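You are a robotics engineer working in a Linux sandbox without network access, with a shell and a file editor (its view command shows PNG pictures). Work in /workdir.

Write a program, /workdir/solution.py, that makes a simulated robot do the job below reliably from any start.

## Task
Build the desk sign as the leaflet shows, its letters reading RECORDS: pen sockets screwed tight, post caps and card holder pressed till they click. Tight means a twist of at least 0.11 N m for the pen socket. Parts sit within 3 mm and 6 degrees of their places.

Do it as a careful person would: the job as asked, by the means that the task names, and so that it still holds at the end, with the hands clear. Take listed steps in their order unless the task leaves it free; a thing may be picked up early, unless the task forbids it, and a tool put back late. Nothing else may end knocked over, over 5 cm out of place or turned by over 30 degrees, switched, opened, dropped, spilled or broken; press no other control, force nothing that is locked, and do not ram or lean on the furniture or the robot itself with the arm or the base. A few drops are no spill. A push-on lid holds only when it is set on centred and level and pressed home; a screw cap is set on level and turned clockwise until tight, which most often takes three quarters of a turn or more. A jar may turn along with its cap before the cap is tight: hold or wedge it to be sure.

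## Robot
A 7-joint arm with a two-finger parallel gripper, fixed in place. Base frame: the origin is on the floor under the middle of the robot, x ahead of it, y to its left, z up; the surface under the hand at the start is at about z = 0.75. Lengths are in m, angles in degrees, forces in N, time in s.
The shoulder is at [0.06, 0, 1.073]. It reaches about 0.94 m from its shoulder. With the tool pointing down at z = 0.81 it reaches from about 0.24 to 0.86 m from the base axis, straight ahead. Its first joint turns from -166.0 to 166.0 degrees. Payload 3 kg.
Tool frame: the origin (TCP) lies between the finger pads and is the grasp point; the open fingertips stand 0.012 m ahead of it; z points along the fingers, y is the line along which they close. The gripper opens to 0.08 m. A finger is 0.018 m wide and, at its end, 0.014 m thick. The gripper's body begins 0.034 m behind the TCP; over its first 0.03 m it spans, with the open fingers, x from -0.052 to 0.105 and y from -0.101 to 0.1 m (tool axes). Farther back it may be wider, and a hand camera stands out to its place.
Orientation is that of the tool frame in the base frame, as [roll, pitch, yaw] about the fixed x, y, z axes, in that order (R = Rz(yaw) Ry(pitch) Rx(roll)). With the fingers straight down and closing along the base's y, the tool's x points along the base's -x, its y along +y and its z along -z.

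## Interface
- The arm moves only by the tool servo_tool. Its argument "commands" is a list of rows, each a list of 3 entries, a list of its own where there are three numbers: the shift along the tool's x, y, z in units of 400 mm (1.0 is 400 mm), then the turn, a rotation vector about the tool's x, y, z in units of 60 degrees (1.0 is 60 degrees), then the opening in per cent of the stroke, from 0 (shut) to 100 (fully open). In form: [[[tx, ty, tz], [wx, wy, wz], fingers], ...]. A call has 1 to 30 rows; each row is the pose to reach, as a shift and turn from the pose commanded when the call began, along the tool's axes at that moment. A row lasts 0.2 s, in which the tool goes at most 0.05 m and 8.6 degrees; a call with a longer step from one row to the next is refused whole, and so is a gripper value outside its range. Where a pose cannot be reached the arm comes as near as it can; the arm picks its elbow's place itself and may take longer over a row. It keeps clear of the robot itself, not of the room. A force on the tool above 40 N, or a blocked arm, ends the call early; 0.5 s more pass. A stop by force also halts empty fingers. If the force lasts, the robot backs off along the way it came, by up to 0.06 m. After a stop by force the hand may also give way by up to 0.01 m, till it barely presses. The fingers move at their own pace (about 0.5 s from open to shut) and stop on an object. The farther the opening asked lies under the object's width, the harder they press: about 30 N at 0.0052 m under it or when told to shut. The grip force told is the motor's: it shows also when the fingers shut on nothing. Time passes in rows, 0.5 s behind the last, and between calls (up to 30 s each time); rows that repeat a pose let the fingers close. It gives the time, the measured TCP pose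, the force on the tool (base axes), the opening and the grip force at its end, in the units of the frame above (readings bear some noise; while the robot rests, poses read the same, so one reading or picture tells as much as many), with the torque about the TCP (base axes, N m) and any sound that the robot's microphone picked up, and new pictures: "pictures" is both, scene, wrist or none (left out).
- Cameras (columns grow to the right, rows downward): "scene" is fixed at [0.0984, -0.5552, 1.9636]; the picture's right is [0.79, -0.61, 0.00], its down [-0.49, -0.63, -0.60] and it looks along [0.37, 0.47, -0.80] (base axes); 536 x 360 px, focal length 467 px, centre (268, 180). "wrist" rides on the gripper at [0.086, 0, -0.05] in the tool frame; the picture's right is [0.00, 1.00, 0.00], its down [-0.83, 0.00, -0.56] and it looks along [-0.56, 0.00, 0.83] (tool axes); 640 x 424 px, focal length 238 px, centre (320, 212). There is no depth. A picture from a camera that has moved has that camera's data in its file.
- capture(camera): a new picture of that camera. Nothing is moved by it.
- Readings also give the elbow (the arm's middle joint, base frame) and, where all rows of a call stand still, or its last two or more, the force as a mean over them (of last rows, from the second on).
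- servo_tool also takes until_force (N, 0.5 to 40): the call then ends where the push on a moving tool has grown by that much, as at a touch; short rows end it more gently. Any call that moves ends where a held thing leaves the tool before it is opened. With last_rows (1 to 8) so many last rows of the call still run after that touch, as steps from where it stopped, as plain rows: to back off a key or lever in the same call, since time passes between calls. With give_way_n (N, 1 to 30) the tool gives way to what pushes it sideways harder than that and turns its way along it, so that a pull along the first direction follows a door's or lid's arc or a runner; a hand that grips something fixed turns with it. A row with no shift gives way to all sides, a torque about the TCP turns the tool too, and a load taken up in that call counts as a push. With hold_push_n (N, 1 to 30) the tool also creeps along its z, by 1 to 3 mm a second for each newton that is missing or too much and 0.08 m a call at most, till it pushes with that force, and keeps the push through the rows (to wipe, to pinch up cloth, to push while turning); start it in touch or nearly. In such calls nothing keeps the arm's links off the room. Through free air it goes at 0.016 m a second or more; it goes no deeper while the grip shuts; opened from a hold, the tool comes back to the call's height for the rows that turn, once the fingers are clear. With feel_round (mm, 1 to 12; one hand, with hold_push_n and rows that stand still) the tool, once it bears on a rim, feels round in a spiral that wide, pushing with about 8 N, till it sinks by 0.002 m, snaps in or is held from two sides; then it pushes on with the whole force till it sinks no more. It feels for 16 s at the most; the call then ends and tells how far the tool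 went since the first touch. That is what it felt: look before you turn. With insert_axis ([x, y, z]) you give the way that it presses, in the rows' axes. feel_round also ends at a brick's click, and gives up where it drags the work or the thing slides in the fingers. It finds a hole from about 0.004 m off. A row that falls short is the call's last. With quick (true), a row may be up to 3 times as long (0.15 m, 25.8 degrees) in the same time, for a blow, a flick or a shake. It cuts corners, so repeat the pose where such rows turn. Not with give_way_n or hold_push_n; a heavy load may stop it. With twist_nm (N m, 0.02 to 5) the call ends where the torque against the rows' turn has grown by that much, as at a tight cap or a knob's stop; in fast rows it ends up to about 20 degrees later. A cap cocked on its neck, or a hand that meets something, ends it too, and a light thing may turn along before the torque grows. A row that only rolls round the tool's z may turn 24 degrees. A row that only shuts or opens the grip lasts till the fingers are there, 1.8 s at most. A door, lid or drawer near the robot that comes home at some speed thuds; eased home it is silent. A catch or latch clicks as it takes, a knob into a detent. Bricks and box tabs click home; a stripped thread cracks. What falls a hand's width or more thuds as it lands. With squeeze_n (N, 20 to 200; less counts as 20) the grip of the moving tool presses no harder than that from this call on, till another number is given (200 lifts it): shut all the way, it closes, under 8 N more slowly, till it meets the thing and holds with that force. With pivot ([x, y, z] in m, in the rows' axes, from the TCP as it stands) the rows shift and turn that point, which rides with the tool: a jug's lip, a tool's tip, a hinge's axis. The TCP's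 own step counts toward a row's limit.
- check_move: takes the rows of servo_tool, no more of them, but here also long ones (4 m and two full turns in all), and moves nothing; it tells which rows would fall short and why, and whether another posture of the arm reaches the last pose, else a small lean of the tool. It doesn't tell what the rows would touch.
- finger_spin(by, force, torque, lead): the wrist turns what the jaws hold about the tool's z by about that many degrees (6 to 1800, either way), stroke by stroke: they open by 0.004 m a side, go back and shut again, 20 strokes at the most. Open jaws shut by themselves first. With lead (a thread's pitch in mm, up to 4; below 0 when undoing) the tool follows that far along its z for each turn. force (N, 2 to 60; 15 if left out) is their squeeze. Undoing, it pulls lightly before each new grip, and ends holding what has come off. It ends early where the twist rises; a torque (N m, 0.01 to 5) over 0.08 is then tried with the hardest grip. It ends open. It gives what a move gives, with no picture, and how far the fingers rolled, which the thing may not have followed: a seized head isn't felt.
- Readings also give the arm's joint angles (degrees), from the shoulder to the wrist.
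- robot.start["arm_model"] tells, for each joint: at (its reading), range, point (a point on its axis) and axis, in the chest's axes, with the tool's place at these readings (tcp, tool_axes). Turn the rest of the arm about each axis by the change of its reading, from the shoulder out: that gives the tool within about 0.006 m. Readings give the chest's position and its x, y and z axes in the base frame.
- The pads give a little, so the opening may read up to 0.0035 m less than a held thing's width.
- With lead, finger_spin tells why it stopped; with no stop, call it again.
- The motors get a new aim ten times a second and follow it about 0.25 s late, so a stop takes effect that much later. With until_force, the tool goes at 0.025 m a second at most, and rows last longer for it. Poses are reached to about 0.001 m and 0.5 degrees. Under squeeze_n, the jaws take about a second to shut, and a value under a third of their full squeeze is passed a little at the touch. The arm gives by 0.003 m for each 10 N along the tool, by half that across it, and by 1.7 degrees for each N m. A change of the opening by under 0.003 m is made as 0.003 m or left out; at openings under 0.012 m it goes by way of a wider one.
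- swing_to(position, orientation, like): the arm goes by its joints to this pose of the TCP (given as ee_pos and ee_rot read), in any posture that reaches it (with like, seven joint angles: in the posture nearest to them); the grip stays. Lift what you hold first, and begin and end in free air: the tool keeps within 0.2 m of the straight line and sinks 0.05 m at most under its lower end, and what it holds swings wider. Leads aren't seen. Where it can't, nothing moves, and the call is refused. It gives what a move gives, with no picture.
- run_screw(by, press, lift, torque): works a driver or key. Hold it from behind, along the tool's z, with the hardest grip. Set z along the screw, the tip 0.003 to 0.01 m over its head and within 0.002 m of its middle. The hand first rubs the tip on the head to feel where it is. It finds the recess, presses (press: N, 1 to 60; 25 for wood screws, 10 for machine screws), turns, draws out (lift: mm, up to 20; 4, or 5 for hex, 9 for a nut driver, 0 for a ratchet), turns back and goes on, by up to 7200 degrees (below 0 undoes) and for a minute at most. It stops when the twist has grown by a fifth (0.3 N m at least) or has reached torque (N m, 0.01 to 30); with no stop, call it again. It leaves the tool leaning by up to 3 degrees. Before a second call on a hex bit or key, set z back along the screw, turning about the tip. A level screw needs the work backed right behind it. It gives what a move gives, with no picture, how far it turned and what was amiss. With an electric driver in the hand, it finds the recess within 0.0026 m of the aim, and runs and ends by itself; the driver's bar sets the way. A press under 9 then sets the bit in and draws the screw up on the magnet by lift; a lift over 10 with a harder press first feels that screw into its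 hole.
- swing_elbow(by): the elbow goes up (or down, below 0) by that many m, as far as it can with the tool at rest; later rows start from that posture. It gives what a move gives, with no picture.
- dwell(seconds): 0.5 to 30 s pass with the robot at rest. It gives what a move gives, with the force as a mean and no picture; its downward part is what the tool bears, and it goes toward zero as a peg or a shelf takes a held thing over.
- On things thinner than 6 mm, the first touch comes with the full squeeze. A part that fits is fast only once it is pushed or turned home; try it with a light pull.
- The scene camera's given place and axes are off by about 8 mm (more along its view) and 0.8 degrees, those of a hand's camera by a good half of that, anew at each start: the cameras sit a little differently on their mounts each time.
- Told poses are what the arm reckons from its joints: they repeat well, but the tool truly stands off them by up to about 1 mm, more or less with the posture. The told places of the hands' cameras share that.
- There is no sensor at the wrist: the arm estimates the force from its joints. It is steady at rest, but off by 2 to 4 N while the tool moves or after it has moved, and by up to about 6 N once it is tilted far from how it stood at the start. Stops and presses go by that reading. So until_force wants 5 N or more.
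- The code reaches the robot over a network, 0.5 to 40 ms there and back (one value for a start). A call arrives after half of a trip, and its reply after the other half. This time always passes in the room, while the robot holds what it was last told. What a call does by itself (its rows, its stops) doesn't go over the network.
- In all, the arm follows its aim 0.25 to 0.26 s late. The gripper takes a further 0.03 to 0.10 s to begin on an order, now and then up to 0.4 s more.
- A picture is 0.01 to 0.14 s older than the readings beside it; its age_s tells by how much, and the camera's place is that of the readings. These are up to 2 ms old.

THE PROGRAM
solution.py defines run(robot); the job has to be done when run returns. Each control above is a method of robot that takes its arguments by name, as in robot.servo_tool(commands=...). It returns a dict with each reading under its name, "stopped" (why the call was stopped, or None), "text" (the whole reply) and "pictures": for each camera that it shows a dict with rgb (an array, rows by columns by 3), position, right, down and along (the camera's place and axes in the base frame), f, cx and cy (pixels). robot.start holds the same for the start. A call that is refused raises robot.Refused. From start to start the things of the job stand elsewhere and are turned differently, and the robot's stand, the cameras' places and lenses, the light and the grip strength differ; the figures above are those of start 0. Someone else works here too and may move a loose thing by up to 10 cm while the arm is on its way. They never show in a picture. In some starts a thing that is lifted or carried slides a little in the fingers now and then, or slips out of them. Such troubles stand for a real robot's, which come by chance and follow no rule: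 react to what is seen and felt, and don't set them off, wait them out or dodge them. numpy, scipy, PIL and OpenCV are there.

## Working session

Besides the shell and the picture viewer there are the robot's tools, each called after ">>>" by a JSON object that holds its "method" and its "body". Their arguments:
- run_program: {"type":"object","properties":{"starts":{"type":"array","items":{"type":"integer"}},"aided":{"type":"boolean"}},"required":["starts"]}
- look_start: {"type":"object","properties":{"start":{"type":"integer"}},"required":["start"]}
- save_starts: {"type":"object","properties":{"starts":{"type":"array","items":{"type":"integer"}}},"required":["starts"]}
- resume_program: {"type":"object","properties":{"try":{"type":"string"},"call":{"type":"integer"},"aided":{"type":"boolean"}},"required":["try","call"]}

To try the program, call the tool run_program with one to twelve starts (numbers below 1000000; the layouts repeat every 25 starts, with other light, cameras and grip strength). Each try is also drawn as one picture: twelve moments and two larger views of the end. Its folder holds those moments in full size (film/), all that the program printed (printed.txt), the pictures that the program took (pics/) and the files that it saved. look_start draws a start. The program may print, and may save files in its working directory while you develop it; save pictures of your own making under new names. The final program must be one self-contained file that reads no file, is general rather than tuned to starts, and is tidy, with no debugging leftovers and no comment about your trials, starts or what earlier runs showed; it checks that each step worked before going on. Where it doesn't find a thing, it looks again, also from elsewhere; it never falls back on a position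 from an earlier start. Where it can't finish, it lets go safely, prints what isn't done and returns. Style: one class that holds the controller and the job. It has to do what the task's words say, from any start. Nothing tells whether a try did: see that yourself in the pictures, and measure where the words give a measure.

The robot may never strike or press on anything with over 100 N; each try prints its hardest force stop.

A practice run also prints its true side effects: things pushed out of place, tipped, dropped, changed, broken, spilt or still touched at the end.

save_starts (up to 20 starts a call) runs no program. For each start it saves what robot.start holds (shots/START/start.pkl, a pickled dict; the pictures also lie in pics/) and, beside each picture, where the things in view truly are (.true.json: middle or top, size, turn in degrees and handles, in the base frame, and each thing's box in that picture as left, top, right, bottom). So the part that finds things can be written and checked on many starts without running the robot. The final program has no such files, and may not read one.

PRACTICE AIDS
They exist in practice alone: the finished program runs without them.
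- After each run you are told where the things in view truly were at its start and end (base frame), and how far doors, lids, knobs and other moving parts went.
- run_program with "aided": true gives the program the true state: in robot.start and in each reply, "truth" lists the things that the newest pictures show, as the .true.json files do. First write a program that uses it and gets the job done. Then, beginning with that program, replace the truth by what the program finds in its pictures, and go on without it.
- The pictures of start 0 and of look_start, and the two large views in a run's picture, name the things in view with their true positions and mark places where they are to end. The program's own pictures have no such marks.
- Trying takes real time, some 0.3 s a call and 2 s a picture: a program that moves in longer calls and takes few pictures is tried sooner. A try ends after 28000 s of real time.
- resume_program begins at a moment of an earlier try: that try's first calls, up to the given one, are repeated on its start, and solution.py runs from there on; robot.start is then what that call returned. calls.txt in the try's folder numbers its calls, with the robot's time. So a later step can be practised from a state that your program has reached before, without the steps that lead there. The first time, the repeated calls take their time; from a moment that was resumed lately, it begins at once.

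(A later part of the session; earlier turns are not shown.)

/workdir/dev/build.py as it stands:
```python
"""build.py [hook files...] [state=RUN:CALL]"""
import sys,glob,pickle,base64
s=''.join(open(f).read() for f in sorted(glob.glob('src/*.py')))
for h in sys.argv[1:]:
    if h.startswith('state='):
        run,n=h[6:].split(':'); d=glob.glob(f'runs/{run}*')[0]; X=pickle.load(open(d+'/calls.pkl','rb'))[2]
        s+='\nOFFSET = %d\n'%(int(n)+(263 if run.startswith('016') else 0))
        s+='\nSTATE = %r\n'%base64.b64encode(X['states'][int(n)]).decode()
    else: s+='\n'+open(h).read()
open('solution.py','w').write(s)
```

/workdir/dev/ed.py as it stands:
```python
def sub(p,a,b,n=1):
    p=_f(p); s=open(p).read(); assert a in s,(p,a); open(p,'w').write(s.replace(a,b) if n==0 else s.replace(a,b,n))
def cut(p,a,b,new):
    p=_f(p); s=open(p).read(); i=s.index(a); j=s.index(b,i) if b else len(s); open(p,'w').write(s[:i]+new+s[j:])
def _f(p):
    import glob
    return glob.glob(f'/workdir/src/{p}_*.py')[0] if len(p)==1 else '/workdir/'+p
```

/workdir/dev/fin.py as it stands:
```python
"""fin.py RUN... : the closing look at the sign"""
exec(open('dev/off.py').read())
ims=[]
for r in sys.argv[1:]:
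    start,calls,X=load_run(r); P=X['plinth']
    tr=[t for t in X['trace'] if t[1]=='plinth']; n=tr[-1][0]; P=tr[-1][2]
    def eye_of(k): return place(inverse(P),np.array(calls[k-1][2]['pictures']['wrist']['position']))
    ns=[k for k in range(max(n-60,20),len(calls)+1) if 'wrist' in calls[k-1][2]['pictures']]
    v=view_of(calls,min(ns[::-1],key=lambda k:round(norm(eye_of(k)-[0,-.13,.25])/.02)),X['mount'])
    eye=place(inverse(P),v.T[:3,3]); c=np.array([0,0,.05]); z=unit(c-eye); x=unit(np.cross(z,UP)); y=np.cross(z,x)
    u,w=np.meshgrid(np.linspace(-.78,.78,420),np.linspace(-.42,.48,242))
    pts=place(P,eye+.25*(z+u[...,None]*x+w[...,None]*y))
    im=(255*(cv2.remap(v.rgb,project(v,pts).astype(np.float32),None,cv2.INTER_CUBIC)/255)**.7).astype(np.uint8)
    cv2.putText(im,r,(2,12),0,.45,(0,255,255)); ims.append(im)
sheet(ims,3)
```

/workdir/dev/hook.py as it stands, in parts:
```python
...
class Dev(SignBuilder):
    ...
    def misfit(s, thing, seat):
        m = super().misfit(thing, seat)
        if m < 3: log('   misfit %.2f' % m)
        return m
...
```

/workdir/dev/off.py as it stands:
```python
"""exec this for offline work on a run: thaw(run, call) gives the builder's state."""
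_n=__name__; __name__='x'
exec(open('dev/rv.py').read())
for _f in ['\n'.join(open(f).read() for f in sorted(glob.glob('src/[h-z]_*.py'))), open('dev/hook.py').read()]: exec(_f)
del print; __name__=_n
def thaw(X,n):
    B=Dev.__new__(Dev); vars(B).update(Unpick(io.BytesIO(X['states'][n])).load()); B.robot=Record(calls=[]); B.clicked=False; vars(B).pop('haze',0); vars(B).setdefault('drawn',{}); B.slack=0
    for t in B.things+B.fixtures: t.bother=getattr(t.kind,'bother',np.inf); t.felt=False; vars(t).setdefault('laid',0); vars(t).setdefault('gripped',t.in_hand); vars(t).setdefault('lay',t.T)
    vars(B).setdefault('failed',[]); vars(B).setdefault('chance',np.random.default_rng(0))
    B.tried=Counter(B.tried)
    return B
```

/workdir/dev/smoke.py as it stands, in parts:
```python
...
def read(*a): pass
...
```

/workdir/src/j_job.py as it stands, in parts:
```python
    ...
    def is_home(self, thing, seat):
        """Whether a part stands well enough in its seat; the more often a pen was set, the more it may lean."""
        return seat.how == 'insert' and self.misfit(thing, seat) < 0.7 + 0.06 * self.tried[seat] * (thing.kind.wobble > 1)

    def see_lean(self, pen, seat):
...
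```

```bash
cd /workdir; python - <<'EOF'
exec(open('dev/ed.py').read())
sub('j','''        return seat.how == 'insert' and self.misfit(thing, seat) < 0.7 + 0.06 * self.tried[seat] * (thing.kind.wobble > 1)
''','''        allowed = 0.6 + 0.05 * self.tried[seat] if thing.kind.wobble > 1 else 0.7
        return seat.how == 'insert' and self.misfit(thing, seat) < allowed
''')
EOF
python dev/build.py dev/hook.py; rm -rf /tmp/src_033; cp -r src /tmp/src_033; OMP_NUM_THREADS=1 timeout 560 python dev/smoke.py 0 1 2 6 20 24 2>&1 | tail -20
```

```text
0 28 takes 5 slides, 852 s moving, cpu 56: the sign is built
1 28 takes 3 slides, 809 s moving, cpu 76: the sign is built
2 26 takes 3 slides, 754 s moving, cpu 46: the sign is built
6 27 takes 0 slides, 725 s moving, cpu 19: the sign is built
20 26 takes 2 slides, 745 s moving, cpu 32: the sign is built
24 28 takes 2 slides, 792 s moving, cpu 54: the sign is built
```

```bash
cd /workdir; ls runs | tail -3; diff -r src /tmp/src_033 && echo same; grep -n "allowed = " solution.py; grep -c "class Dev" solution.py
```

```text
032_start86
032_start88
032_start90
same
2140:        allowed = 0.6 + 0.05 * self.tried[seat] if thing.kind.wobble > 1 else 0.7
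1
```

>>> {"method": "run_program", "body": {"starts": [95,96,97,98,99,100,101,102,103,104,105,106]}}

```text
start 95: the program ran to its end; ended at 1169 s after 596 calls; force stops 0; side effects: none; picture: runs/033_start95/film.png
truly, at the start (base frame, m): sign plinth middle [0.589, 0.005, 0.766], turned -89.0 degrees; letter block middle [0.515, 0.365, 0.78], turned -90.0 degrees; letter block middle [0.58, 0.335, 0.78], turned -90.0 degrees; letter block middle [0.439, 0.305, 0.772], turned -163.0 degrees; letter block middle [0.515, 0.425, 0.78], turned -90.0 degrees; letter block middle [0.738, 0.363, 0.772], turned -24.0 degrees; letter block middle [0.58, 0.395, 0.78], turned -90.0 degrees; letter block middle [0.356, 0.224, 0.772], turned -3.0 degrees; grooved post middle [0.648, 0.43, 0.802], turned -90.0 degrees; grooved post middle [0.648, 0.375, 0.802], turned -90.0 degrees; name plate middle [0.7, 0.335, 0.788], turned -90.0 degrees; red desk pen middle [0.684, -0.413, 0.834], turned -90.0 degrees; blue desk pen middle [0.685, -0.353, 0.834], turned -90.0 degrees; clip pot middle [0.489, -0.302, 0.781], turned -8.0 degrees; card pack middle [0.685, -0.25, 0.794], turned -90.0 degrees; violet inkpot middle [0.549, -0.364, 0.791], turned 88.0 degrees
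truly, at the end (base frame, m): sign plinth middle [0.587, 0.005, 0.766], turned -90.0 degrees; letter block middle [0.528, -0.035, 0.786], turned -90.0 degrees; letter block middle [0.527, 0.084, 0.786], turned -90.0 degrees; letter block middle [0.527, 0.044, 0.786], turned -89.0 degrees; letter block middle [0.527, 0.004, 0.786], turned -89.0 degrees; letter block middle [0.527, 0.125, 0.786], turned -90.0 degrees; letter block middle [0.528, -0.076, 0.786], turned -90.0 degrees; letter block middle [0.529, -0.116, 0.786], turned -90.0 degrees; grooved post middle [0.646, -0.085, 0.802], turned 90.0 degrees; grooved post middle [0.644, 0.095, 0.802], turned -90.0 degrees; name plate middle [0.645, 0.005, 0.804], turned -89.0 degrees; red desk pen middle [0.582, -0.071, 0.854], turned -89.0 degrees; blue desk pen middle [0.583, -0.124, 0.854], turned 74.0 degrees; clip pot middle [0.58, 0.131, 0.783], turned -157.0 degrees; card pack middle [0.581, 0.056, 0.804], turned -90.0 degrees; violet inkpot middle [0.582, -0.015, 0.793], turned 90.0 degrees
the sign is built; calls 596 cpu 63

start 96: the program ran to its end; ended at 1480 s after 783 calls; force stops 0; side effects: none; picture: runs/033_start96/film.png
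truly, at the start (base frame, m): sign plinth middle [0.635, 0.06, 0.766], turned -90.0 degrees; letter block middle [0.565, 0.415, 0.78], turned -90.0 degrees; letter block middle [0.783, 0.378, 0.772], turned -96.0 degrees; letter block middle [0.487, 0.347, 0.772], turned -7.0 degrees; letter block middle [0.565, 0.475, 0.78], turned -90.0 degrees; letter block middle [0.63, 0.325, 0.78], turned -90.0 degrees; letter block middle [0.63, 0.445, 0.78], turned -90.0 degrees; letter block middle [0.449, 0.285, 0.772], turned -46.0 degrees; grooved post middle [0.698, 0.48, 0.802], turned -90.0 degrees; grooved post middle [0.698, 0.425, 0.802], turned -90.0 degrees; name plate middle [0.75, 0.385, 0.788], turned -90.0 degrees; red desk pen middle [0.734, -0.363, 0.834], turned -90.0 degrees; blue desk pen middle [0.735, -0.303, 0.834], turned -90.0 degrees; clip pot middle [0.633, -0.294, 0.781], turned 140.0 degrees; card pack middle [0.735, -0.2, 0.794], turned -90.0 degrees; violet inkpot middle [0.487, -0.242, 0.765], turned 16.0 degrees
truly, at the end (base frame, m): sign plinth middle [0.63, 0.057, 0.766], turned -91.0 degrees; letter block middle [0.57, 0.019, 0.786], turned -91.0 degrees; letter block middle [0.572, 0.138, 0.786], turned -91.0 degrees; letter block middle [0.572, 0.098, 0.786], turned -91.0 degrees; letter block middle [0.571, 0.059, 0.786], turned -91.0 degrees; letter block middle [0.573, 0.178, 0.786], turned -92.0 degrees; letter block middle [0.569, -0.021, 0.786], turned -91.0 degrees; letter block middle [0.567, -0.062, 0.786], turned -92.0 degrees; grooved post middle [0.686, -0.034, 0.802], turned 89.0 degrees; grooved post middle [0.69, 0.146, 0.802], turned -91.0 degrees; name plate middle [0.688, 0.056, 0.804], turned -91.0 degrees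; red desk pen middle [0.622, -0.016, 0.854], turned -97.0 degrees; blue desk pen middle [0.621, -0.072, 0.854], turned 71.0 degrees; clip pot middle [0.627, 0.184, 0.783], turned -63.0 degrees; card pack middle [0.625, 0.108, 0.804], turned -91.0 degrees; violet inkpot middle [0.624, 0.037, 0.793], turned -90.0 degrees
the clip pot slipped out; the letter slipped out; the red pen slipped out; the sign is built; calls 783 cpu 107

start 97: the program ran to its end; ended at 1261 s after 648 calls; force stops 0; side effects: none; picture: runs/033_start97/film.png
truly, at the start (base frame, m): sign plinth middle [0.591, 0.004, 0.766], turned -93.0 degrees; letter block middle [0.515, 0.365, 0.78], turned -90.0 degrees; letter block middle [0.58, 0.335, 0.78], turned -90.0 degrees; letter block middle [0.432, 0.243, 0.772], turned 13.0 degrees; letter block middle [0.515, 0.425, 0.78], turned -90.0 degrees; letter block middle [0.58, 0.275, 0.78], turned -90.0 degrees; letter block middle [0.58, 0.395, 0.78], turned -90.0 degrees; letter block middle [0.371, 0.282, 0.772], turned -36.0 degrees; grooved post middle [0.648, 0.43, 0.802], turned -90.0 degrees; grooved post middle [0.648, 0.375, 0.802], turned -90.0 degrees; name plate middle [0.7, 0.335, 0.788], turned -90.0 degrees; red desk pen middle [0.684, -0.413, 0.834], turned -90.0 degrees; blue desk pen middle [0.685, -0.353, 0.834], turned -90.0 degrees; clip pot middle [0.528, -0.36, 0.781], turned 83.0 degrees; card pack middle [0.685, -0.25, 0.794], turned -90.0 degrees; violet inkpot middle [0.524, -0.214, 0.791], turned 164.0 degrees
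truly, at the end (base frame, m): sign plinth middle [0.588, 0.003, 0.766], turned -93.0 degrees; letter block middle [0.525, -0.034, 0.786], turned -93.0 degrees; letter block middle [0.533, 0.086, 0.786], turned -93.0 degrees; letter block middle [0.53, 0.046, 0.786], turned -93.0 degrees; letter block middle [0.528, 0.006, 0.786], turned -93.0 degrees; letter block middle [0.535, 0.125, 0.786], turned -93.0 degrees; letter block middle [0.523, -0.074, 0.786], turned -93.0 degrees; letter block middle [0.521, -0.113, 0.786], turned -93.0 degrees; grooved post middle [0.641, -0.09, 0.802], turned 87.0 degrees; grooved post middle [0.651, 0.089, 0.802], turned -93.0 degrees; name plate middle [0.645, 0.0, 0.804], turned -93.0 degrees; red desk pen middle [0.577, -0.073, 0.854], turned -92.0 degrees; blue desk pen middle [0.575, -0.127, 0.854], turned 72.0 degrees; clip pot middle [0.589, 0.129, 0.783], turned 170.0 degrees; card pack middle [0.585, 0.054, 0.804], turned -93.0 degrees; violet inkpot middle [0.581, -0.018, 0.793], turned -93.0 degrees
the sign is built; calls 648 cpu 73

start 98: the program ran to its end; ended at 1402 s after 738 calls; force stops 0; side effects: none; picture: runs/033_start98/film.png
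truly, at the start (base frame, m): sign plinth middle [0.35, -0.477, 0.766], turned -135.0 degrees; letter block middle [0.552, -0.177, 0.78], turned -135.0 degrees; letter block middle [0.753, -0.299, 0.772], turned 167.0 degrees; letter block middle [0.467, -0.262, 0.78], turned -135.0 degrees; letter block middle [0.685, -0.367, 0.772], turned -114.0 degrees; letter block middle [0.534, -0.286, 0.78], turned -135.0 degrees; letter block middle [0.619, -0.201, 0.78], turned -135.0 degrees; letter block middle [0.377, -0.149, 0.772], turned -167.0 degrees; grooved post middle [0.692, -0.225, 0.802], turned -135.0 degrees; grooved post middle [0.653, -0.264, 0.802], turned -135.0 degrees; name plate middle [0.661, -0.329, 0.788], turned -135.0 degrees; red desk pen middle [0.121, -0.847, 0.834], turned -135.0 degrees; blue desk pen middle [0.164, -0.804, 0.834], turned -135.0 degrees; clip pot middle [-0.041, -0.66, 0.768], turned -135.0 degrees; card pack middle [0.237, -0.732, 0.794], turned -135.0 degrees; violet inkpot middle [0.112, -0.636, 0.791], turned 159.0 degrees
truly, at the end (base frame, m): sign plinth middle [0.348, -0.476, 0.766], turned -135.0 degrees; letter block middle [0.278, -0.462, 0.786], turned -135.0 degrees; letter block middle [0.363, -0.378, 0.786], turned -135.0 degrees; letter block middle [0.334, -0.406, 0.786], turned -136.0 degrees; letter block middle [0.305, -0.434, 0.786], turned -135.0 degrees; letter block middle [0.391, -0.35, 0.786], turned -135.0 degrees; letter block middle [0.249, -0.49, 0.786], turned -135.0 degrees; letter block middle [0.221, -0.518, 0.786], turned -135.0 degrees; grooved post middle [0.325, -0.581, 0.802], turned 45.0 degrees; grooved post middle [0.452, -0.455, 0.802], turned -135.0 degrees; name plate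 middle [0.388, -0.517, 0.804], turned -135.0 degrees; red desk pen middle [0.29, -0.525, 0.854], turned 180.0 degrees; blue desk pen middle [0.249, -0.563, 0.854], turned 29.0 degrees; clip pot middle [0.433, -0.384, 0.783], turned 92.0 degrees; card pack middle [0.38, -0.435, 0.804], turned -135.0 degrees; violet inkpot middle [0.329, -0.486, 0.793], turned -136.0 degrees
the red pen has moved; the sign is built; calls 738 cpu 88

start 99: the program ran to its end; ended at 1303 s after 662 calls; force stops 0; side effects: none; picture: runs/033_start99/film.png
truly, at the start (base frame, m): sign plinth middle [0.456, -0.442, 0.766], turned -135.0 degrees; letter block middle [0.658, -0.141, 0.78], turned -135.0 degrees; letter block middle [0.808, -0.335, 0.758], turned 21.0 degrees; letter block middle [0.573, -0.226, 0.78], turned -135.0 degrees; letter block middle [0.7, -0.099, 0.78], turned -135.0 degrees; letter block middle [0.763, -0.354, 0.772], turned 123.0 degrees; letter block middle [0.725, -0.166, 0.78], turned -135.0 degrees; letter block middle [0.615, -0.184, 0.78], turned -135.0 degrees; grooved post middle [0.798, -0.19, 0.802], turned -135.0 degrees; grooved post middle [0.759, -0.228, 0.802], turned -135.0 degrees; name plate middle [0.767, -0.293, 0.788], turned -135.0 degrees; red desk pen middle [0.227, -0.811, 0.834], turned -135.0 degrees; blue desk pen middle [0.27, -0.769, 0.834], turned -135.0 degrees; clip pot middle [0.117, -0.697, 0.781], turned -135.0 degrees; card pack middle [0.343, -0.697, 0.794], turned -135.0 degrees; violet inkpot middle [0.182, -0.593, 0.791], turned -38.0 degrees
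truly, at the end (base frame, m): sign plinth middle [0.454, -0.441, 0.766], turned -136.0 degrees; letter block middle [0.384, -0.427, 0.786], turned -136.0 degrees; letter block middle [0.469, -0.343, 0.786], turned -136.0 degrees; letter block middle [0.441, -0.37, 0.786], turned -135.0 degrees; letter block middle [0.412, -0.399, 0.786], turned -135.0 degrees; letter block middle [0.498, -0.315, 0.786], turned -136.0 degrees; letter block middle [0.355, -0.455, 0.786], turned -136.0 degrees; letter block middle [0.327, -0.483, 0.786], turned -136.0 degrees; grooved post middle [0.43, -0.546, 0.802], turned 44.0 degrees; grooved post middle [0.559, -0.42, 0.802], turned -136.0 degrees; name plate middle [0.495, -0.483, 0.804], turned -135.0 degrees; red desk pen middle [0.395, -0.493, 0.854], turned -135.0 degrees; blue desk pen middle [0.359, -0.527, 0.854], turned 29.0 degrees; clip pot middle [0.54, -0.349, 0.783], turned 90.0 degrees; card pack middle [0.486, -0.402, 0.804], turned -136.0 degrees; violet inkpot middle [0.435, -0.451, 0.793], turned -136.0 degrees
the sign is built; calls 662 cpu 94

start 100: the program ran to its end; ended at 887 s after 381 calls; force stops 0; side effects: none; picture: runs/033_start100/film.png
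truly, at the start (base frame, m): sign plinth middle [0.635, 0.06, 0.766], turned -90.0 degrees; letter block middle [0.565, 0.415, 0.78], turned -90.0 degrees; letter block middle [0.786, 0.411, 0.772], turned 80.0 degrees; letter block middle [0.565, 0.295, 0.78], turned -90.0 degrees; letter block middle [0.565, 0.475, 0.78], turned -90.0 degrees; letter block middle [0.63, 0.325, 0.78], turned -90.0 degrees; letter block middle [0.63, 0.445, 0.78], turned -90.0 degrees; letter block middle [0.416, 0.268, 0.772], turned -98.0 degrees; grooved post middle [0.698, 0.48, 0.802], turned -90.0 degrees; grooved post middle [0.698, 0.425, 0.802], turned -90.0 degrees; name plate middle [0.75, 0.385, 0.788], turned -90.0 degrees; red desk pen middle [0.734, -0.363, 0.834], turned -90.0 degrees; blue desk pen middle [0.735, -0.303, 0.834], turned -90.0 degrees; clip pot middle [0.642, -0.209, 0.781], turned -18.0 degrees; card pack middle [0.735, -0.2, 0.794], turned -90.0 degrees; violet inkpot middle [0.604, -0.275, 0.791], turned -15.0 degrees
truly, at the end (base frame, m): sign plinth middle [0.633, 0.057, 0.766], turned -90.0 degrees; letter block middle [0.56, 0.421, 0.78], turned -88.0 degrees; letter block middle [0.786, 0.411, 0.772], turned 80.0 degrees; letter block middle [0.562, 0.303, 0.78], turned -89.0 degrees; letter block middle [0.558, 0.48, 0.78], turned -88.0 degrees; letter block middle [0.627, 0.334, 0.78], turned -89.0 degrees; letter block middle [0.625, 0.452, 0.78], turned -88.0 degrees; letter block middle [0.456, 0.181, 0.772], turned -105.0 degrees; grooved post middle [0.69, -0.033, 0.802], turned 89.0 degrees; grooved post middle [0.691, 0.147, 0.802], turned -91.0 degrees; name plate middle [0.691, 0.057, 0.804], turned -90.0 degrees; red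 desk pen middle [0.73, -0.369, 0.834], turned -91.0 degrees; blue desk pen middle [0.732, -0.312, 0.834], turned -91.0 degrees; clip pot middle [0.636, -0.214, 0.781], turned -19.0 degrees; card pack middle [0.729, -0.207, 0.794], turned -91.0 degrees; violet inkpot middle [0.597, -0.278, 0.791], turned -17.0 degrees
there is no room to take the post cap; there is no room to take the post cap; there is no room to take the post cap; there is no room to take the post cap; not done: post cap, card holder, inkpot, clip pot, card pack, letter R, letter E, letter C, le; calls 381 cpu 88

start 101: the program ran to its end; ended at 1471 s after 756 calls; force stops 0; side effects: none; picture: runs/033_start101/film.png
truly, at the start (base frame, m): sign plinth middle [0.585, 0.01, 0.766], turned -90.0 degrees; letter block middle [0.759, 0.263, 0.763], turned 0.0 degrees; letter block middle [0.58, 0.335, 0.78], turned -90.0 degrees; letter block middle [0.426, 0.234, 0.772], turned 160.0 degrees; letter block middle [0.515, 0.425, 0.78], turned -90.0 degrees; letter block middle [0.58, 0.275, 0.78], turned -90.0 degrees; letter block middle [0.741, 0.355, 0.772], turned -154.0 degrees; letter block middle [0.515, 0.305, 0.78], turned -90.0 degrees; grooved post middle [0.648, 0.43, 0.802], turned -90.0 degrees; grooved post middle [0.648, 0.375, 0.802], turned -90.0 degrees; name plate middle [0.7, 0.335, 0.788], turned -90.0 degrees; red desk pen middle [0.684, -0.413, 0.834], turned -90.0 degrees; blue desk pen middle [0.685, -0.353, 0.834], turned -90.0 degrees; clip pot middle [0.514, -0.189, 0.781], turned -147.0 degrees; card pack middle [0.685, -0.25, 0.794], turned -90.0 degrees; violet inkpot middle [0.563, -0.347, 0.791], turned -48.0 degrees
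truly, at the end (base frame, m): sign plinth middle [0.583, 0.008, 0.766], turned -90.0 degrees; letter block middle [0.522, -0.032, 0.786], turned -90.0 degrees; letter block middle [0.522, 0.088, 0.786], turned -91.0 degrees; letter block middle [0.523, 0.048, 0.786], turned -90.0 degrees; letter block middle [0.523, 0.008, 0.786], turned -90.0 degrees; letter block middle [0.523, 0.128, 0.786], turned -90.0 degrees; letter block middle [0.523, -0.073, 0.786], turned -90.0 degrees; letter block middle [0.524, -0.112, 0.786], turned -89.0 degrees; grooved post middle [0.641, -0.082, 0.802], turned 91.0 degrees; grooved post middle [0.64, 0.098, 0.802], turned -91.0 degrees; name plate middle [0.641, 0.009, 0.804], turned -90.0 degrees; red desk pen middle [0.577, -0.068, 0.854], turned -135.0 degrees; blue desk pen middle [0.577, -0.121, 0.854], turned -135.0 degrees; clip pot middle [0.577, 0.134, 0.783], turned -58.0 degrees; card pack middle [0.577, 0.059, 0.804], turned -90.0 degrees; violet inkpot middle [0.577, -0.012, 0.793], turned -90.0 degrees
the pen socket is not where it was; the sign is built; calls 756 cpu 103

start 102: the program ran to its end; ended at 1557 s after 857 calls; force stops 0; side effects: none; picture: runs/033_start102/film.png
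truly, at the start (base frame, m): sign plinth middle [0.644, -0.147, 0.766], turned -90.0 degrees; letter block middle [0.565, 0.215, 0.78], turned -90.0 degrees; letter block middle [0.63, 0.185, 0.78], turned -90.0 degrees; letter block middle [0.565, 0.095, 0.78], turned -90.0 degrees; letter block middle [0.565, 0.275, 0.78], turned -90.0 degrees; letter block middle [0.63, 0.125, 0.78], turned -90.0 degrees; letter block middle [0.63, 0.245, 0.78], turned -90.0 degrees; letter block middle [0.493, 0.136, 0.772], turned 44.0 degrees; grooved post middle [0.698, 0.28, 0.802], turned -90.0 degrees; grooved post middle [0.698, 0.225, 0.802], turned -90.0 degrees; name plate middle [0.75, 0.185, 0.788], turned -90.0 degrees; red desk pen middle [0.726, -0.561, 0.834], turned -87.0 degrees; blue desk pen middle [0.723, -0.501, 0.834], turned -87.0 degrees; clip pot middle [0.589, -0.552, 0.781], turned -159.0 degrees; card pack middle [0.718, -0.398, 0.794], turned -87.0 degrees; violet inkpot middle [0.551, -0.433, 0.791], turned 130.0 degrees
truly, at the end (base frame, m): sign plinth middle [0.643, -0.149, 0.766], turned -90.0 degrees; letter block middle [0.584, -0.189, 0.786], turned -90.0 degrees; letter block middle [0.584, -0.069, 0.786], turned -91.0 degrees; letter block middle [0.583, -0.11, 0.786], turned -91.0 degrees; letter block middle [0.583, -0.149, 0.786], turned -89.0 degrees; letter block middle [0.584, -0.03, 0.786], turned -90.0 degrees; letter block middle [0.584, -0.229, 0.786], turned -90.0 degrees; letter block middle [0.583, -0.269, 0.786], turned -91.0 degrees; grooved post middle [0.701, -0.239, 0.802], turned 90.0 degrees; grooved post middle [0.701, -0.06, 0.802], turned -90.0 degrees; name plate middle [0.701, -0.149, 0.804], turned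 -90.0 degrees; red desk pen middle [0.637, -0.224, 0.854], turned -120.0 degrees; blue desk pen middle [0.636, -0.278, 0.854], turned -75.0 degrees; clip pot middle [0.638, -0.023, 0.783], turned 51.0 degrees; card pack middle [0.638, -0.098, 0.804], turned -90.0 degrees; violet inkpot middle [0.637, -0.169, 0.793], turned 90.0 degrees
the card holder slipped out; the card holder slipped out; the letter slipped out; the red pen has moved; the sign is built; calls 857 cpu 102

start 103: the program ran to its end; ended at 1184 s after 598 calls; force stops 0; side effects: none; picture: runs/033_start103/film.png
truly, at the start (base frame, m): sign plinth middle [0.585, -0.04, 0.766], turned -90.0 degrees; letter block middle [0.515, 0.315, 0.78], turned -90.0 degrees; letter block middle [0.58, 0.285, 0.78], turned -90.0 degrees; letter block middle [0.515, 0.195, 0.78], turned -90.0 degrees; letter block middle [0.515, 0.375, 0.78], turned -90.0 degrees; letter block middle [0.58, 0.225, 0.78], turned -90.0 degrees; letter block middle [0.743, 0.242, 0.772], turned 99.0 degrees; letter block middle [0.414, 0.253, 0.772], turned -159.0 degrees; grooved post middle [0.648, 0.38, 0.802], turned -90.0 degrees; grooved post middle [0.648, 0.325, 0.802], turned -90.0 degrees; name plate middle [0.7, 0.285, 0.788], turned -90.0 degrees; red desk pen middle [0.684, -0.463, 0.834], turned -90.0 degrees; blue desk pen middle [0.685, -0.403, 0.834], turned -90.0 degrees; clip pot middle [0.525, -0.46, 0.781], turned -90.0 degrees; card pack middle [0.685, -0.3, 0.794], turned -90.0 degrees; violet inkpot middle [0.499, -0.389, 0.791], turned -161.0 degrees
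truly, at the end (base frame, m): sign plinth middle [0.582, -0.04, 0.766], turned -91.0 degrees; letter block middle [0.521, -0.078, 0.786], turned -91.0 degrees; letter block middle [0.524, 0.041, 0.786], turned -91.0 degrees; letter block middle [0.522, 0.002, 0.786], turned -91.0 degrees; letter block middle [0.522, -0.038, 0.786], turned -91.0 degrees; letter block middle [0.524, 0.081, 0.786], turned -91.0 degrees; letter block middle [0.521, -0.119, 0.786], turned -91.0 degrees; letter block middle [0.52, -0.159, 0.786], turned -91.0 degrees; grooved post middle [0.638, -0.13, 0.802], turned 89.0 degrees; grooved post middle [0.641, 0.049, 0.802], turned -91.0 degrees; name plate middle [0.639, -0.041, 0.804], turned -91.0 degrees; red desk pen middle [0.575, -0.115, 0.854], turned -91.0 degrees; blue desk pen middle [0.574, -0.171, 0.854], turned 29.0 degrees; clip pot middle [0.578, 0.087, 0.783], turned 104.0 degrees; card pack middle [0.578, 0.011, 0.804], turned 89.0 degrees; violet inkpot middle [0.575, -0.059, 0.793], turned -91.0 degrees
the sign is built; calls 598 cpu 59

start 104: the program ran to its end; ended at 1246 s after 654 calls; force stops 0; side effects: none; picture: runs/033_start104/film.png
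truly, at the start (base frame, m): sign plinth middle [0.585, 0.01, 0.766], turned -90.0 degrees; letter block middle [0.733, 0.29, 0.772], turned -140.0 degrees; letter block middle [0.581, 0.339, 0.78], turned -102.0 degrees; letter block middle [0.498, 0.265, 0.78], turned -102.0 degrees; letter block middle [0.536, 0.441, 0.78], turned -102.0 degrees; letter block middle [0.568, 0.281, 0.78], turned -102.0 degrees; letter block middle [0.593, 0.398, 0.78], turned -102.0 degrees; letter block middle [0.511, 0.323, 0.78], turned -102.0 degrees; grooved post middle [0.667, 0.418, 0.802], turned -102.0 degrees; grooved post middle [0.655, 0.364, 0.802], turned -102.0 degrees; name plate middle [0.698, 0.314, 0.788], turned -102.0 degrees; red desk pen middle [0.679, -0.409, 0.834], turned -92.0 degrees; blue desk pen middle [0.682, -0.349, 0.834], turned -92.0 degrees; clip pot middle [0.587, -0.401, 0.781], turned -67.0 degrees; card pack middle [0.686, -0.246, 0.794], turned -92.0 degrees; violet inkpot middle [0.489, -0.342, 0.791], turned 118.0 degrees
truly, at the end (base frame, m): sign plinth middle [0.584, 0.009, 0.766], turned -90.0 degrees; letter block middle [0.524, -0.031, 0.786], turned -90.0 degrees; letter block middle [0.524, 0.089, 0.786], turned -90.0 degrees; letter block middle [0.524, 0.049, 0.786], turned -90.0 degrees; letter block middle [0.524, 0.009, 0.786], turned -89.0 degrees; letter block middle [0.524, 0.129, 0.786], turned -90.0 degrees; letter block middle [0.524, -0.072, 0.786], turned -90.0 degrees; letter block middle [0.524, -0.111, 0.786], turned -90.0 degrees; grooved post middle [0.642, -0.081, 0.802], turned 90.0 degrees; grooved post middle [0.642, 0.098, 0.802], turned -90.0 degrees; name plate middle [0.642, 0.009, 0.804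], turned -90.0 degrees; red desk pen middle [0.578, -0.065, 0.854], turned -120.0 degrees; blue desk pen middle [0.579, -0.123, 0.854], turned 90.0 degrees; clip pot middle [0.578, 0.135, 0.783], turned -97.0 degrees; card pack middle [0.579, 0.06, 0.804], turned -90.0 degrees; violet inkpot middle [0.578, -0.011, 0.793], turned 90.0 degrees
the post cap is not where it was; the sign is built; calls 654 cpu 95

start 105: the program ran to its end; ended at 1311 s after 691 calls; force stops 0; side effects: none; picture: runs/033_start105/film.png
truly, at the start (base frame, m): sign plinth middle [0.685, -0.04, 0.766], turned -90.0 degrees; letter block middle [0.615, 0.315, 0.78], turned -90.0 degrees; letter block middle [0.835, 0.281, 0.772], turned -91.0 degrees; letter block middle [0.615, 0.195, 0.78], turned -90.0 degrees; letter block middle [0.615, 0.375, 0.78], turned -90.0 degrees; letter block middle [0.68, 0.225, 0.78], turned -90.0 degrees; letter block middle [0.68, 0.345, 0.78], turned -90.0 degrees; letter block middle [0.508, 0.185, 0.772], turned -53.0 degrees; grooved post middle [0.748, 0.38, 0.802], turned -90.0 degrees; grooved post middle [0.748, 0.325, 0.802], turned -90.0 degrees; name plate middle [0.8, 0.285, 0.788], turned -90.0 degrees; red desk pen middle [0.784, -0.463, 0.834], turned -90.0 degrees; blue desk pen middle [0.785, -0.403, 0.834], turned -90.0 degrees; clip pot middle [0.625, -0.46, 0.781], turned -90.0 degrees; card pack middle [0.785, -0.3, 0.794], turned -90.0 degrees; violet inkpot middle [0.589, -0.411, 0.791], turned 73.0 degrees
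truly, at the end (base frame, m): sign plinth middle [0.683, -0.041, 0.766], turned -90.0 degrees; letter block middle [0.624, 0.079, 0.786], turned -90.0 degrees; letter block middle [0.623, 0.039, 0.786], turned -90.0 degrees; letter block middle [0.624, -0.001, 0.786], turned -90.0 degrees; letter block middle [0.624, -0.041, 0.786], turned -90.0 degrees; letter block middle [0.623, -0.081, 0.786], turned -90.0 degrees; letter block middle [0.623, -0.121, 0.786], turned -90.0 degrees; letter block middle [0.623, -0.161, 0.786], turned -90.0 degrees; grooved post middle [0.741, -0.131, 0.802], turned 90.0 degrees; grooved post middle [0.741, 0.049, 0.802], turned -90.0 degrees; name plate middle [0.741, -0.042, 0.804], turned -90.0 degrees; red desk pen middle [0.678, -0.117, 0.854], turned -135.0 degrees; blue desk pen middle [0.676, -0.173, 0.854], turned -135.0 degrees; clip pot middle [0.678, 0.085, 0.783], turned 45.0 degrees; card pack middle [0.677, 0.011, 0.804], turned -90.0 degrees; violet inkpot middle [0.677, -0.061, 0.793], turned 90.0 degrees
the sign is built; calls 691 cpu 65

start 106: the program ran to its end; ended at 1283 s after 701 calls; force stops 0; side effects: none; picture: runs/033_start106/film.png
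truly, at the start (base frame, m): sign plinth middle [0.585, 0.06, 0.766], turned -90.0 degrees; letter block middle [0.515, 0.415, 0.78], turned -90.0 degrees; letter block middle [0.747, 0.391, 0.772], turned 88.0 degrees; letter block middle [0.515, 0.295, 0.78], turned -90.0 degrees; letter block middle [0.515, 0.475, 0.78], turned -90.0 degrees; letter block middle [0.749, 0.471, 0.772], turned 163.0 degrees; letter block middle [0.734, 0.324, 0.772], turned 178.0 degrees; letter block middle [0.357, 0.296, 0.772], turned 155.0 degrees; grooved post middle [0.648, 0.48, 0.802], turned -90.0 degrees; grooved post middle [0.648, 0.425, 0.802], turned -90.0 degrees; name plate middle [0.7, 0.385, 0.788], turned -90.0 degrees; red desk pen middle [0.665, -0.368, 0.834], turned -91.0 degrees; blue desk pen middle [0.667, -0.308, 0.834], turned -91.0 degrees; clip pot middle [0.576, -0.232, 0.781], turned -146.0 degrees; card pack middle [0.669, -0.205, 0.794], turned -91.0 degrees; violet inkpot middle [0.52, -0.117, 0.783], turned 65.0 degrees
truly, at the end (base frame, m): sign plinth middle [0.583, 0.059, 0.766], turned -90.0 degrees; letter block middle [0.524, 0.179, 0.786], turned -90.0 degrees; letter block middle [0.524, 0.139, 0.786], turned -90.0 degrees; letter block middle [0.524, 0.099, 0.786], turned -90.0 degrees; letter block middle [0.524, 0.059, 0.786], turned -90.0 degrees; letter block middle [0.523, 0.019, 0.786], turned -91.0 degrees; letter block middle [0.523, -0.021, 0.786], turned -90.0 degrees; letter block middle [0.523, -0.061, 0.786], turned -90.0 degrees; grooved post middle [0.642, 0.149, 0.802], turned -90.0 degrees; grooved post middle [0.641, -0.032, 0.802], turned 90.0 degrees; name plate middle [0.641, 0.058, 0.804], turned -90.0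 degrees; red desk pen middle [0.577, -0.017, 0.854], turned -31.0 degrees; blue desk pen middle [0.576, -0.069, 0.854], turned 74.0 degrees; clip pot middle [0.578, 0.185, 0.783], turned -57.0 degrees; card pack middle [0.578, 0.111, 0.804], turned 90.0 degrees; violet inkpot middle [0.577, 0.039, 0.793], turned -90.0 degrees
the sign is built; calls 701 cpu 73
```

```bash
cd /workdir; awk '/^STEP/{p=($3>=5)} p' runs/033_start100/log.txt | grep -v "seat \[" | cut -c1-190 | head -130; grep SURVEY runs/033_start100/log.txt | cut -c1-500
```

```text
STEP #255 5 post cap  
   refit #258 post cap 0.71 (-216.8 30.2 14.0 | -0.0 0.0 164.5) [0.9 -0.0 0.0 | 0.0 -0.0 -1.7] [ 0.  -0.9]
  TAKE #258 post cap   (-216.8 30.2 14.0 | -0.0 0.0 164.5) tool (-216.8 30.2 29.0 | -180.0 0.0 -105.5) open 31 cost 1.0 home cpu 50
   refit #261 post cap 0.74 (-216.9 29.5 14.0 | -0.0 0.0 163.9) [-0.1 -0.7 -0.0 | -0.0 0.0 -0.6] [ 0.  -1.7]
     #263 servo_ until_for=9 z 28.4 F [1.1, 1.7, -1.5] gap 32.7  
   refit #264 post cap 0.74 (-217.4 29.1 14.0 | 0.0 0.0 164.8) [-0.5 -0.5 -0.0 | -0.0 0.0 0.9] [ 0.  -2.5]
  OVER #267
     #269 servo_ until_for=9 z 125.4 F [-0.1, -0.3, -0.9] gap 25.4  
   hold #270 0.83 [-0.0 0.1 -0.1 | 0.1 -1.0 -0.0]
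   follow #270 plinth 0.74 [-0.7 -0.8 -0.0 | 0.0 -0.0 0.1]
   refit #270 post 0.77 (-87.1 55.8 8.0 | 0.0 -0.0 -0.2) [-0.1 -0.6 -0.0 | -0.0 -0.0 0.2] [ 8.4 -0. ]
     #273 servo_ until_for=7 z 104.8 F [0.0, 0.5, 0.8] gap 25.4 row 12: touch 
   inserted #273 [-0.5 0.5 1.2 | 0.3 0.3 -0.3]
     #274 servo_ hold_push=30 z 103.1 F [-5.0, -1.4, 29.9] gap 25.4  {'heard': 'snap'}
STEP #277 6 post cap  
  TAKE #277 letter None (-208.6 -218.2 -0.0 | -0.0 0.0 171.3) tool (-208.6 -218.2 22.0 | -180.0 -15.0 -8.7) open 22 cost 3.2 aside cpu 58
   refit #280 letter 0.93 (-208.0 -218.4 -0.0 | 0.0 0.0 171.0) [0.7 -0.3 0.0 | -0.0 0.0 -0.2] [3.9 2.3]
     #282 servo_ until_for=9 z 22.6 F [2.1, 1.1, 0.6] gap 30.4  
   refit #283 letter 0.73 (-207.0 -218.9 -0.0 | 0.0 0.0 171.5) [0.9 -0.4 0.0 | -0.0 0.0 0.5] [4.8 2.9]
     #288 servo_ until_for=9 z 36.2 F [0.0, 0.6, -0.2] gap 15.8  
   hold #289 0.78 [0.0 0.1 0.1 | -0.0 -0.1 -0.0]
     #290 servo_ until_for=9 z 27.4 F [-0.3, 0.9, -0.4] gap 15.8  
     #291 servo_ until_for=6 z 21.4 F [0.4, 1.3, -0.4] gap 15.8 row 13: touch 
   refit #294 letter 0.95 (-120.6 -179.7 -0.0 | -0.0 0.0 164.1) [-0.9 0.2 -0.0 | -0.0 0.0 -0.9] [6.4 4.1]
STEP #294 6 post cap  
  SLIDE #294 tray (-325.0 15.5 -0.0 | 0.0 0.0 0.0) by [  -0. -170.   -0.] tool (-325.0 15.5 26.0 | 180.0 -0.0 15.0) cost 18.8
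     #298 servo_ until_for=5 z 25.7 F [0.7, 2.0, 1.0] gap 79.9 row 19: touch 
     #299 servo_ hold_push=22 z 25.8 F [-5.0, -2.7, 20.5] gap 79.9  
     #300 servo_ hold_push=22 z 25.9 F [12.6, 4.7, 19.1] gap 79.2  
   follow #304 tray 0.73 [-10.4 46.1 -0.0 | -0.0 -0.0 1.3]
STEP #304 6 post cap  
  SLIDE #304 post cap (-436.4 154.4 -0.0 | -0.0 0.0 100.8) by [ 26. -30.   0.] tool (-436.4 152.3 28.8 | 180.0 -45.0 90.0) cost 12.3
   refit #308 post cap 0.90 (-436.3 153.3 -0.0 | -0.0 0.0 100.6) [0.0 -1.1 0.0 | -0.0 0.0 -0.2] [ 0.  -0.8]
     #310 servo_ until_for=5 z 29.3 F [-0.7, 0.0, -1.1] gap 0.0 row 19: touch 
     #311 servo_ hold_push=7 z 29.3 F [-4.1, -3.1, 8.9] gap 0.0  
     #312 servo_ hold_push=7 z 22.5 F [-0.2, -0.3, -1.8] gap 0.0  
   refit #314 post cap 0.08 (-410.2 123.0 -0.0 | -0.0 0.0 100.6) [0.0 0.0 0.0 | 0.0 0.0 0.0] [ 0.  -0.8]
  FORGET #314 post cap (-410.2 123.0 -0.0 | -0.0 0.0 100.6)
PRINT the post cap is not where it was
STEP #316 6 post cap  
   follow #323 plinth 0.00 [0.0 0.0 0.0 | 0.0 0.0 0.0]
   follow #323 tray 0.61 [-1.2 -0.6 -0.0 | -0.0 -0.0 0.1]
   follow #323 tray 0.00 [0.0 0.0 0.0 | 0.0 0.0 0.0]
  FOUND #323 post cap 0.67 (-435.0 199.2 -0.9 | -2.4 -1.6 97.0)
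  SEEK #323 post cap 1 -> 0
  FORGET #323 post cap (-435.0 199.2 -0.9 | -2.4 -1.6 97.0)
PRINT there is no room to take the post cap
STEP #325 6 post cap  
   follow #333 plinth 0.00 [0.0 0.0 0.0 | 0.0 0.0 0.0]
   follow #333 tray 0.00 [0.0 0.0 0.0 | 0.0 0.0 0.0]
   follow #333 tray 0.00 [0.0 0.0 0.0 | 0.0 0.0 0.0]
  FOUND #333 post cap 0.80 (-435.2 198.7 -0.0 | -0.0 0.0 96.6)
  SEEK #333 post cap 1 -> 0
  FORGET #333 post cap (-435.2 198.7 -0.0 | -0.0 0.0 96.6)
PRINT there is no room to take the post cap
STEP #335 6 post cap  
   follow #342 plinth 0.00 [0.0 0.0 0.0 | 0.0 0.0 0.0]
   follow #342 tray 0.00 [0.0 0.0 0.0 | 0.0 0.0 0.0]
   follow #342 tray 0.00 [0.0 0.0 0.0 | 0.0 0.0 0.0]
  FOUND #342 post cap 0.79 (-435.3 198.8 -0.0 | -0.0 0.0 96.3)
  SEEK #342 post cap 1 -> 0
  FORGET #342 post cap (-435.3 198.8 -0.0 | -0.0 0.0 96.3)
PRINT there is no room to take the post cap
STEP #344 6 post cap  
   follow #351 plinth 0.00 [0.0 0.0 0.0 | 0.0 0.0 0.0]
   follow #351 tray 0.00 [0.0 0.0 0.0 | 0.0 0.0 0.0]
   follow #351 tray 0.00 [0.0 0.0 0.0 | 0.0 0.0 0.0]
  FOUND #351 post cap 0.77 (-435.2 198.9 -0.0 | -0.0 0.0 97.3)
  SEEK #351 post cap 1 -> 0
  FORGET #351 post cap (-435.2 198.9 -0.0 | -0.0 0.0 97.3)
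PRINT there is no room to take the post cap
  SLIDE #353 tray (325.5 -91.4 -0.0 | -0.0 -0.0 -1.2) by [ -1. 107.   0.] tool (292.6 -228.7 16.0 | -180.0 -15.0 -91.2) cost 9.2
     #358 servo_ until_for=9 z 16.2 F [0.7, 1.2, 0.0] gap 79.9  
     #359 servo_ until_for=12 z 16.9 F [-5.0, 0.5, 1.3] gap 79.9  
     #360 servo_ until_for=12 z 16.0 F [0.2, 0.9, -1.4] gap 79.9 row 21: touch 
     #361 servo_ until_for=12 z 16.5 F [-3.0, 1.1, 1.2] gap 79.9  
   follow #365 tray 0.55 [3.9 -7.2 -0.0 | 0.0 -0.0 -0.5]
  SLIDE #365 tray (-336.6 -109.0 -0.0 | 0.0 0.0 1.4) by [ 12. 124.   0.] tool (-333.2 -247.0 16.0 | -180.0 15.0 91.4) cost 7.7
     #371 servo_ until_for=9 z 15.6 F [1.6, 2.4, 0.0] gap 79.9  
     #372 servo_ until_for=12 z 15.8 F [-4.6, 1.8, 2.5] gap 79.9  
     #373 servo_ until_for=12 z 16.1 F [-2.6, 2.1, 0.9] gap 79.9  
     #374 servo_ until_for=12 z 14.7 F [-3.3, 3.3, -0.4] gap 79.9  
   follow #378 tray 0.60 [-8.5 -3.9 -0.0 | 0.0 -0.0 0.1]
PRINT not done: post cap, card holder, inkpot, clip pot, card pack, letter R, letter E, letter C, letter O, letter R, letter D, letter S, red pen, blue pen
calls 381 cpu 88
SURVEY #56 plinth [0.6347 0.0596 0.75  ] -90.04 d pack:0.83 ue pen:0.76  plate:0.76 letter:0.75 letter:0.73 post:0.71 post:0.71 ed pen:0.71 letter:0.61 letter:0.59 letter:0.55 letter:0.80 st cap:0.78 st cap:0.78 socket:0.77 socket:0.72 inkpot:0.68 holder:0.67 ip pot:0.64 letter:0.62 missing []
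```

```bash
cd /workdir; OMP_NUM_THREADS=1 python dev/fin.py $(ls runs | grep ^033) 2>&1 | tail; cp v/a.png v/fin33.png; for r in runs/033*; do echo $r $(grep -h "LEAN" $r/log.txt | awk '{$1="";$2="";$4="";print}' | tr -d '\n'); done
```

```text
runs/033_start100
runs/033_start101 red [1.1 0.1] blue [ 3.4 -1. ] blue [3.8 0.6] blue [ 4. -0.1] blue [ 3.4 -0.9] blue [-0.2 -0.7]
runs/033_start102 red [-1.2 0.3] blue [-2.3 0.2] blue [ 3.1 -1.7] blue [-0.6 -1.6]
runs/033_start103 red [-0.8 0.4] blue [ 2.8 -1.1] blue [ 1.6 -0.5]
runs/033_start104 red [-1.2 -0.2] blue [1.6 0.3]
runs/033_start105 red [1.7 1.6] red [ 0.1 -0.5] blue [ 1.3 -1.4]
runs/033_start106 red [ 2.6 -2.1] red [ 2.5 -2.2] red [ 3. -0.1] red [ 0.7 -0.4] blue [ 3.1 -1.2] blue [-1.2 -1.1]
runs/033_start95 red [ 0.5 -0.8] blue [-1. 0.9]
runs/033_start96 red [-1.9 0.1] blue [-3.1 1.4] blue [-0.6 0.6]
runs/033_start97 red [-5.7 1.8] red [2.9 0.8] red [0.7 0.1] blue [-0.2 0.1]
runs/033_start98 red [-1.9 1.9] red [2.9 1.7] red [-0.6 -0.1] blue [ 1.4 -1.2]
runs/033_start99 red [ 0.6 -1.8] blue [-0.9 0.2]
```

```bash
cd /workdir; OMP_NUM_THREADS=1 python dev/rv.py 033_start100 full=1 304 308 314 323 2>&1 | tail -3; for r in $(ls -d runs/0[12]*_start0 runs/0[123]*_start25 runs/0[123]*_start50 2>/dev/null); do echo == $r; grep -h "SLIDE.*cap\|TAKE.*cap\|PRINT" $r/log.txt | cut -c1-190 | head -12; done 2>&1 | tail -60
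```

```text
== runs/022_start0
PRINT the post does not go in
  TAKE #309 post cap   (-220.0 29.6 14.0 | 0.0 0.0 165.5) tool (-220.0 29.6 29.0 | 180.0 0.0 75.5) open 31 cost 1.0 home cpu 43
  TAKE #354 post cap   (-440.1 150.0 -0.0 | -0.0 0.0 100.5) tool (-439.2 142.9 18.1 | 177.7 -34.7 98.7) open 32 cost 16.1 rough cpu 52
  TAKE #371 post cap   (-440.0 -259.5 -0.0 | -0.0 0.0 75.8) tool (-440.0 -259.5 15.0 | -180.0 -0.0 -104.2) open 31 cost 1.1 home cpu 52
PRINT the post cap does not go in
  TAKE #417 post cap   (-481.2 -256.8 -0.0 | -0.0 0.0 59.3) tool (-481.2 -256.8 15.0 | -180.0 -0.0 -120.7) open 31 cost 1.0 home cpu 54
PRINT the post cap does not go in
  TAKE #458 post cap   (-479.2 -261.6 0.0 | -0.0 0.0 58.5) tool (-479.2 -261.6 15.0 | -180.0 -0.0 -121.5) open 31 cost 1.0 home cpu 55
PRINT the post cap slipped out
  TAKE #475 post cap   (-474.7 -262.8 0.0 | 0.0 0.0 144.5) tool (-474.7 -262.8 15.0 | -180.0 -0.0 -125.5) open 31 cost 1.0 home cpu 62
PRINT the post cap does not go in
  TAKE #518 post cap   (-477.4 -260.8 0.0 | 0.0 0.0 -179.9) tool (-477.4 -260.8 15.0 | -180.0 -0.0 -89.9) open 31 cost 1.0 home cpu 64
== runs/023_start0
grep: runs/023_start0/log.txt: No such file or directory
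== runs/024_start0
grep: runs/024_start0/log.txt: No such file or directory
== runs/025_start25
  TAKE #241 post cap   (-216.8 29.9 14.0 | 0.0 0.0 165.5) tool (-216.8 29.9 29.0 | 180.0 0.0 75.5) open 31 cost 1.1 home cpu 34
  SLIDE #285 post cap (-436.4 153.8 -0.0 | -0.0 0.0 98.9) by [ 13. -16.   0.] tool (-436.4 151.6 28.8 | 180.0 -45.0 90.1) cost 14.3
  TAKE #296 post cap   (-427.5 141.4 -0.0 | -0.0 0.0 100.7) tool (-426.4 135.5 17.4 | 180.0 -30.0 100.7) open 31 cost 6.9 home cpu 44
PRINT there is no room to take the card holder
PRINT there is no room to take the card holder
PRINT there is no room to take the card holder
PRINT there is no room to take the card holder
PRINT there is no room to take the card holder
PRINT not done: card holder, inkpot, clip pot, card pack, letter R, letter E, letter C, letter O, letter R, letter D, letter S, red pen, blue pen
== runs/028_start50
PRINT the pen socket has moved
  TAKE #262 post cap   (-216.9 29.9 14.0 | -0.0 0.0 166.4) tool (-216.9 29.9 29.0 | -180.0 0.0 -103.6) open 31 cost 1.1 home cpu 40
  SLIDE #307 post cap (-435.9 153.9 -0.0 | -0.0 -0.0 100.8) by [ 13. -15.   0.] tool (-435.9 151.7 28.8 | 180.0 -45.0 90.1) cost 14.8
  SLIDE #317 post cap (-429.2 146.1 -0.0 | -0.0 -0.0 99.2) by [  6. -39.  -0.] tool (-429.2 145.3 29.0 | 180.0 -40.0 90.1) cost 10.0
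  TAKE #326 post cap   (-423.1 107.6 -0.0 | -0.0 -0.0 98.3) tool (-422.3 101.7 17.4 | 180.0 -30.0 98.3) open 31 cost 5.3 home cpu 58
PRINT the sign is built
== runs/030_start25
```

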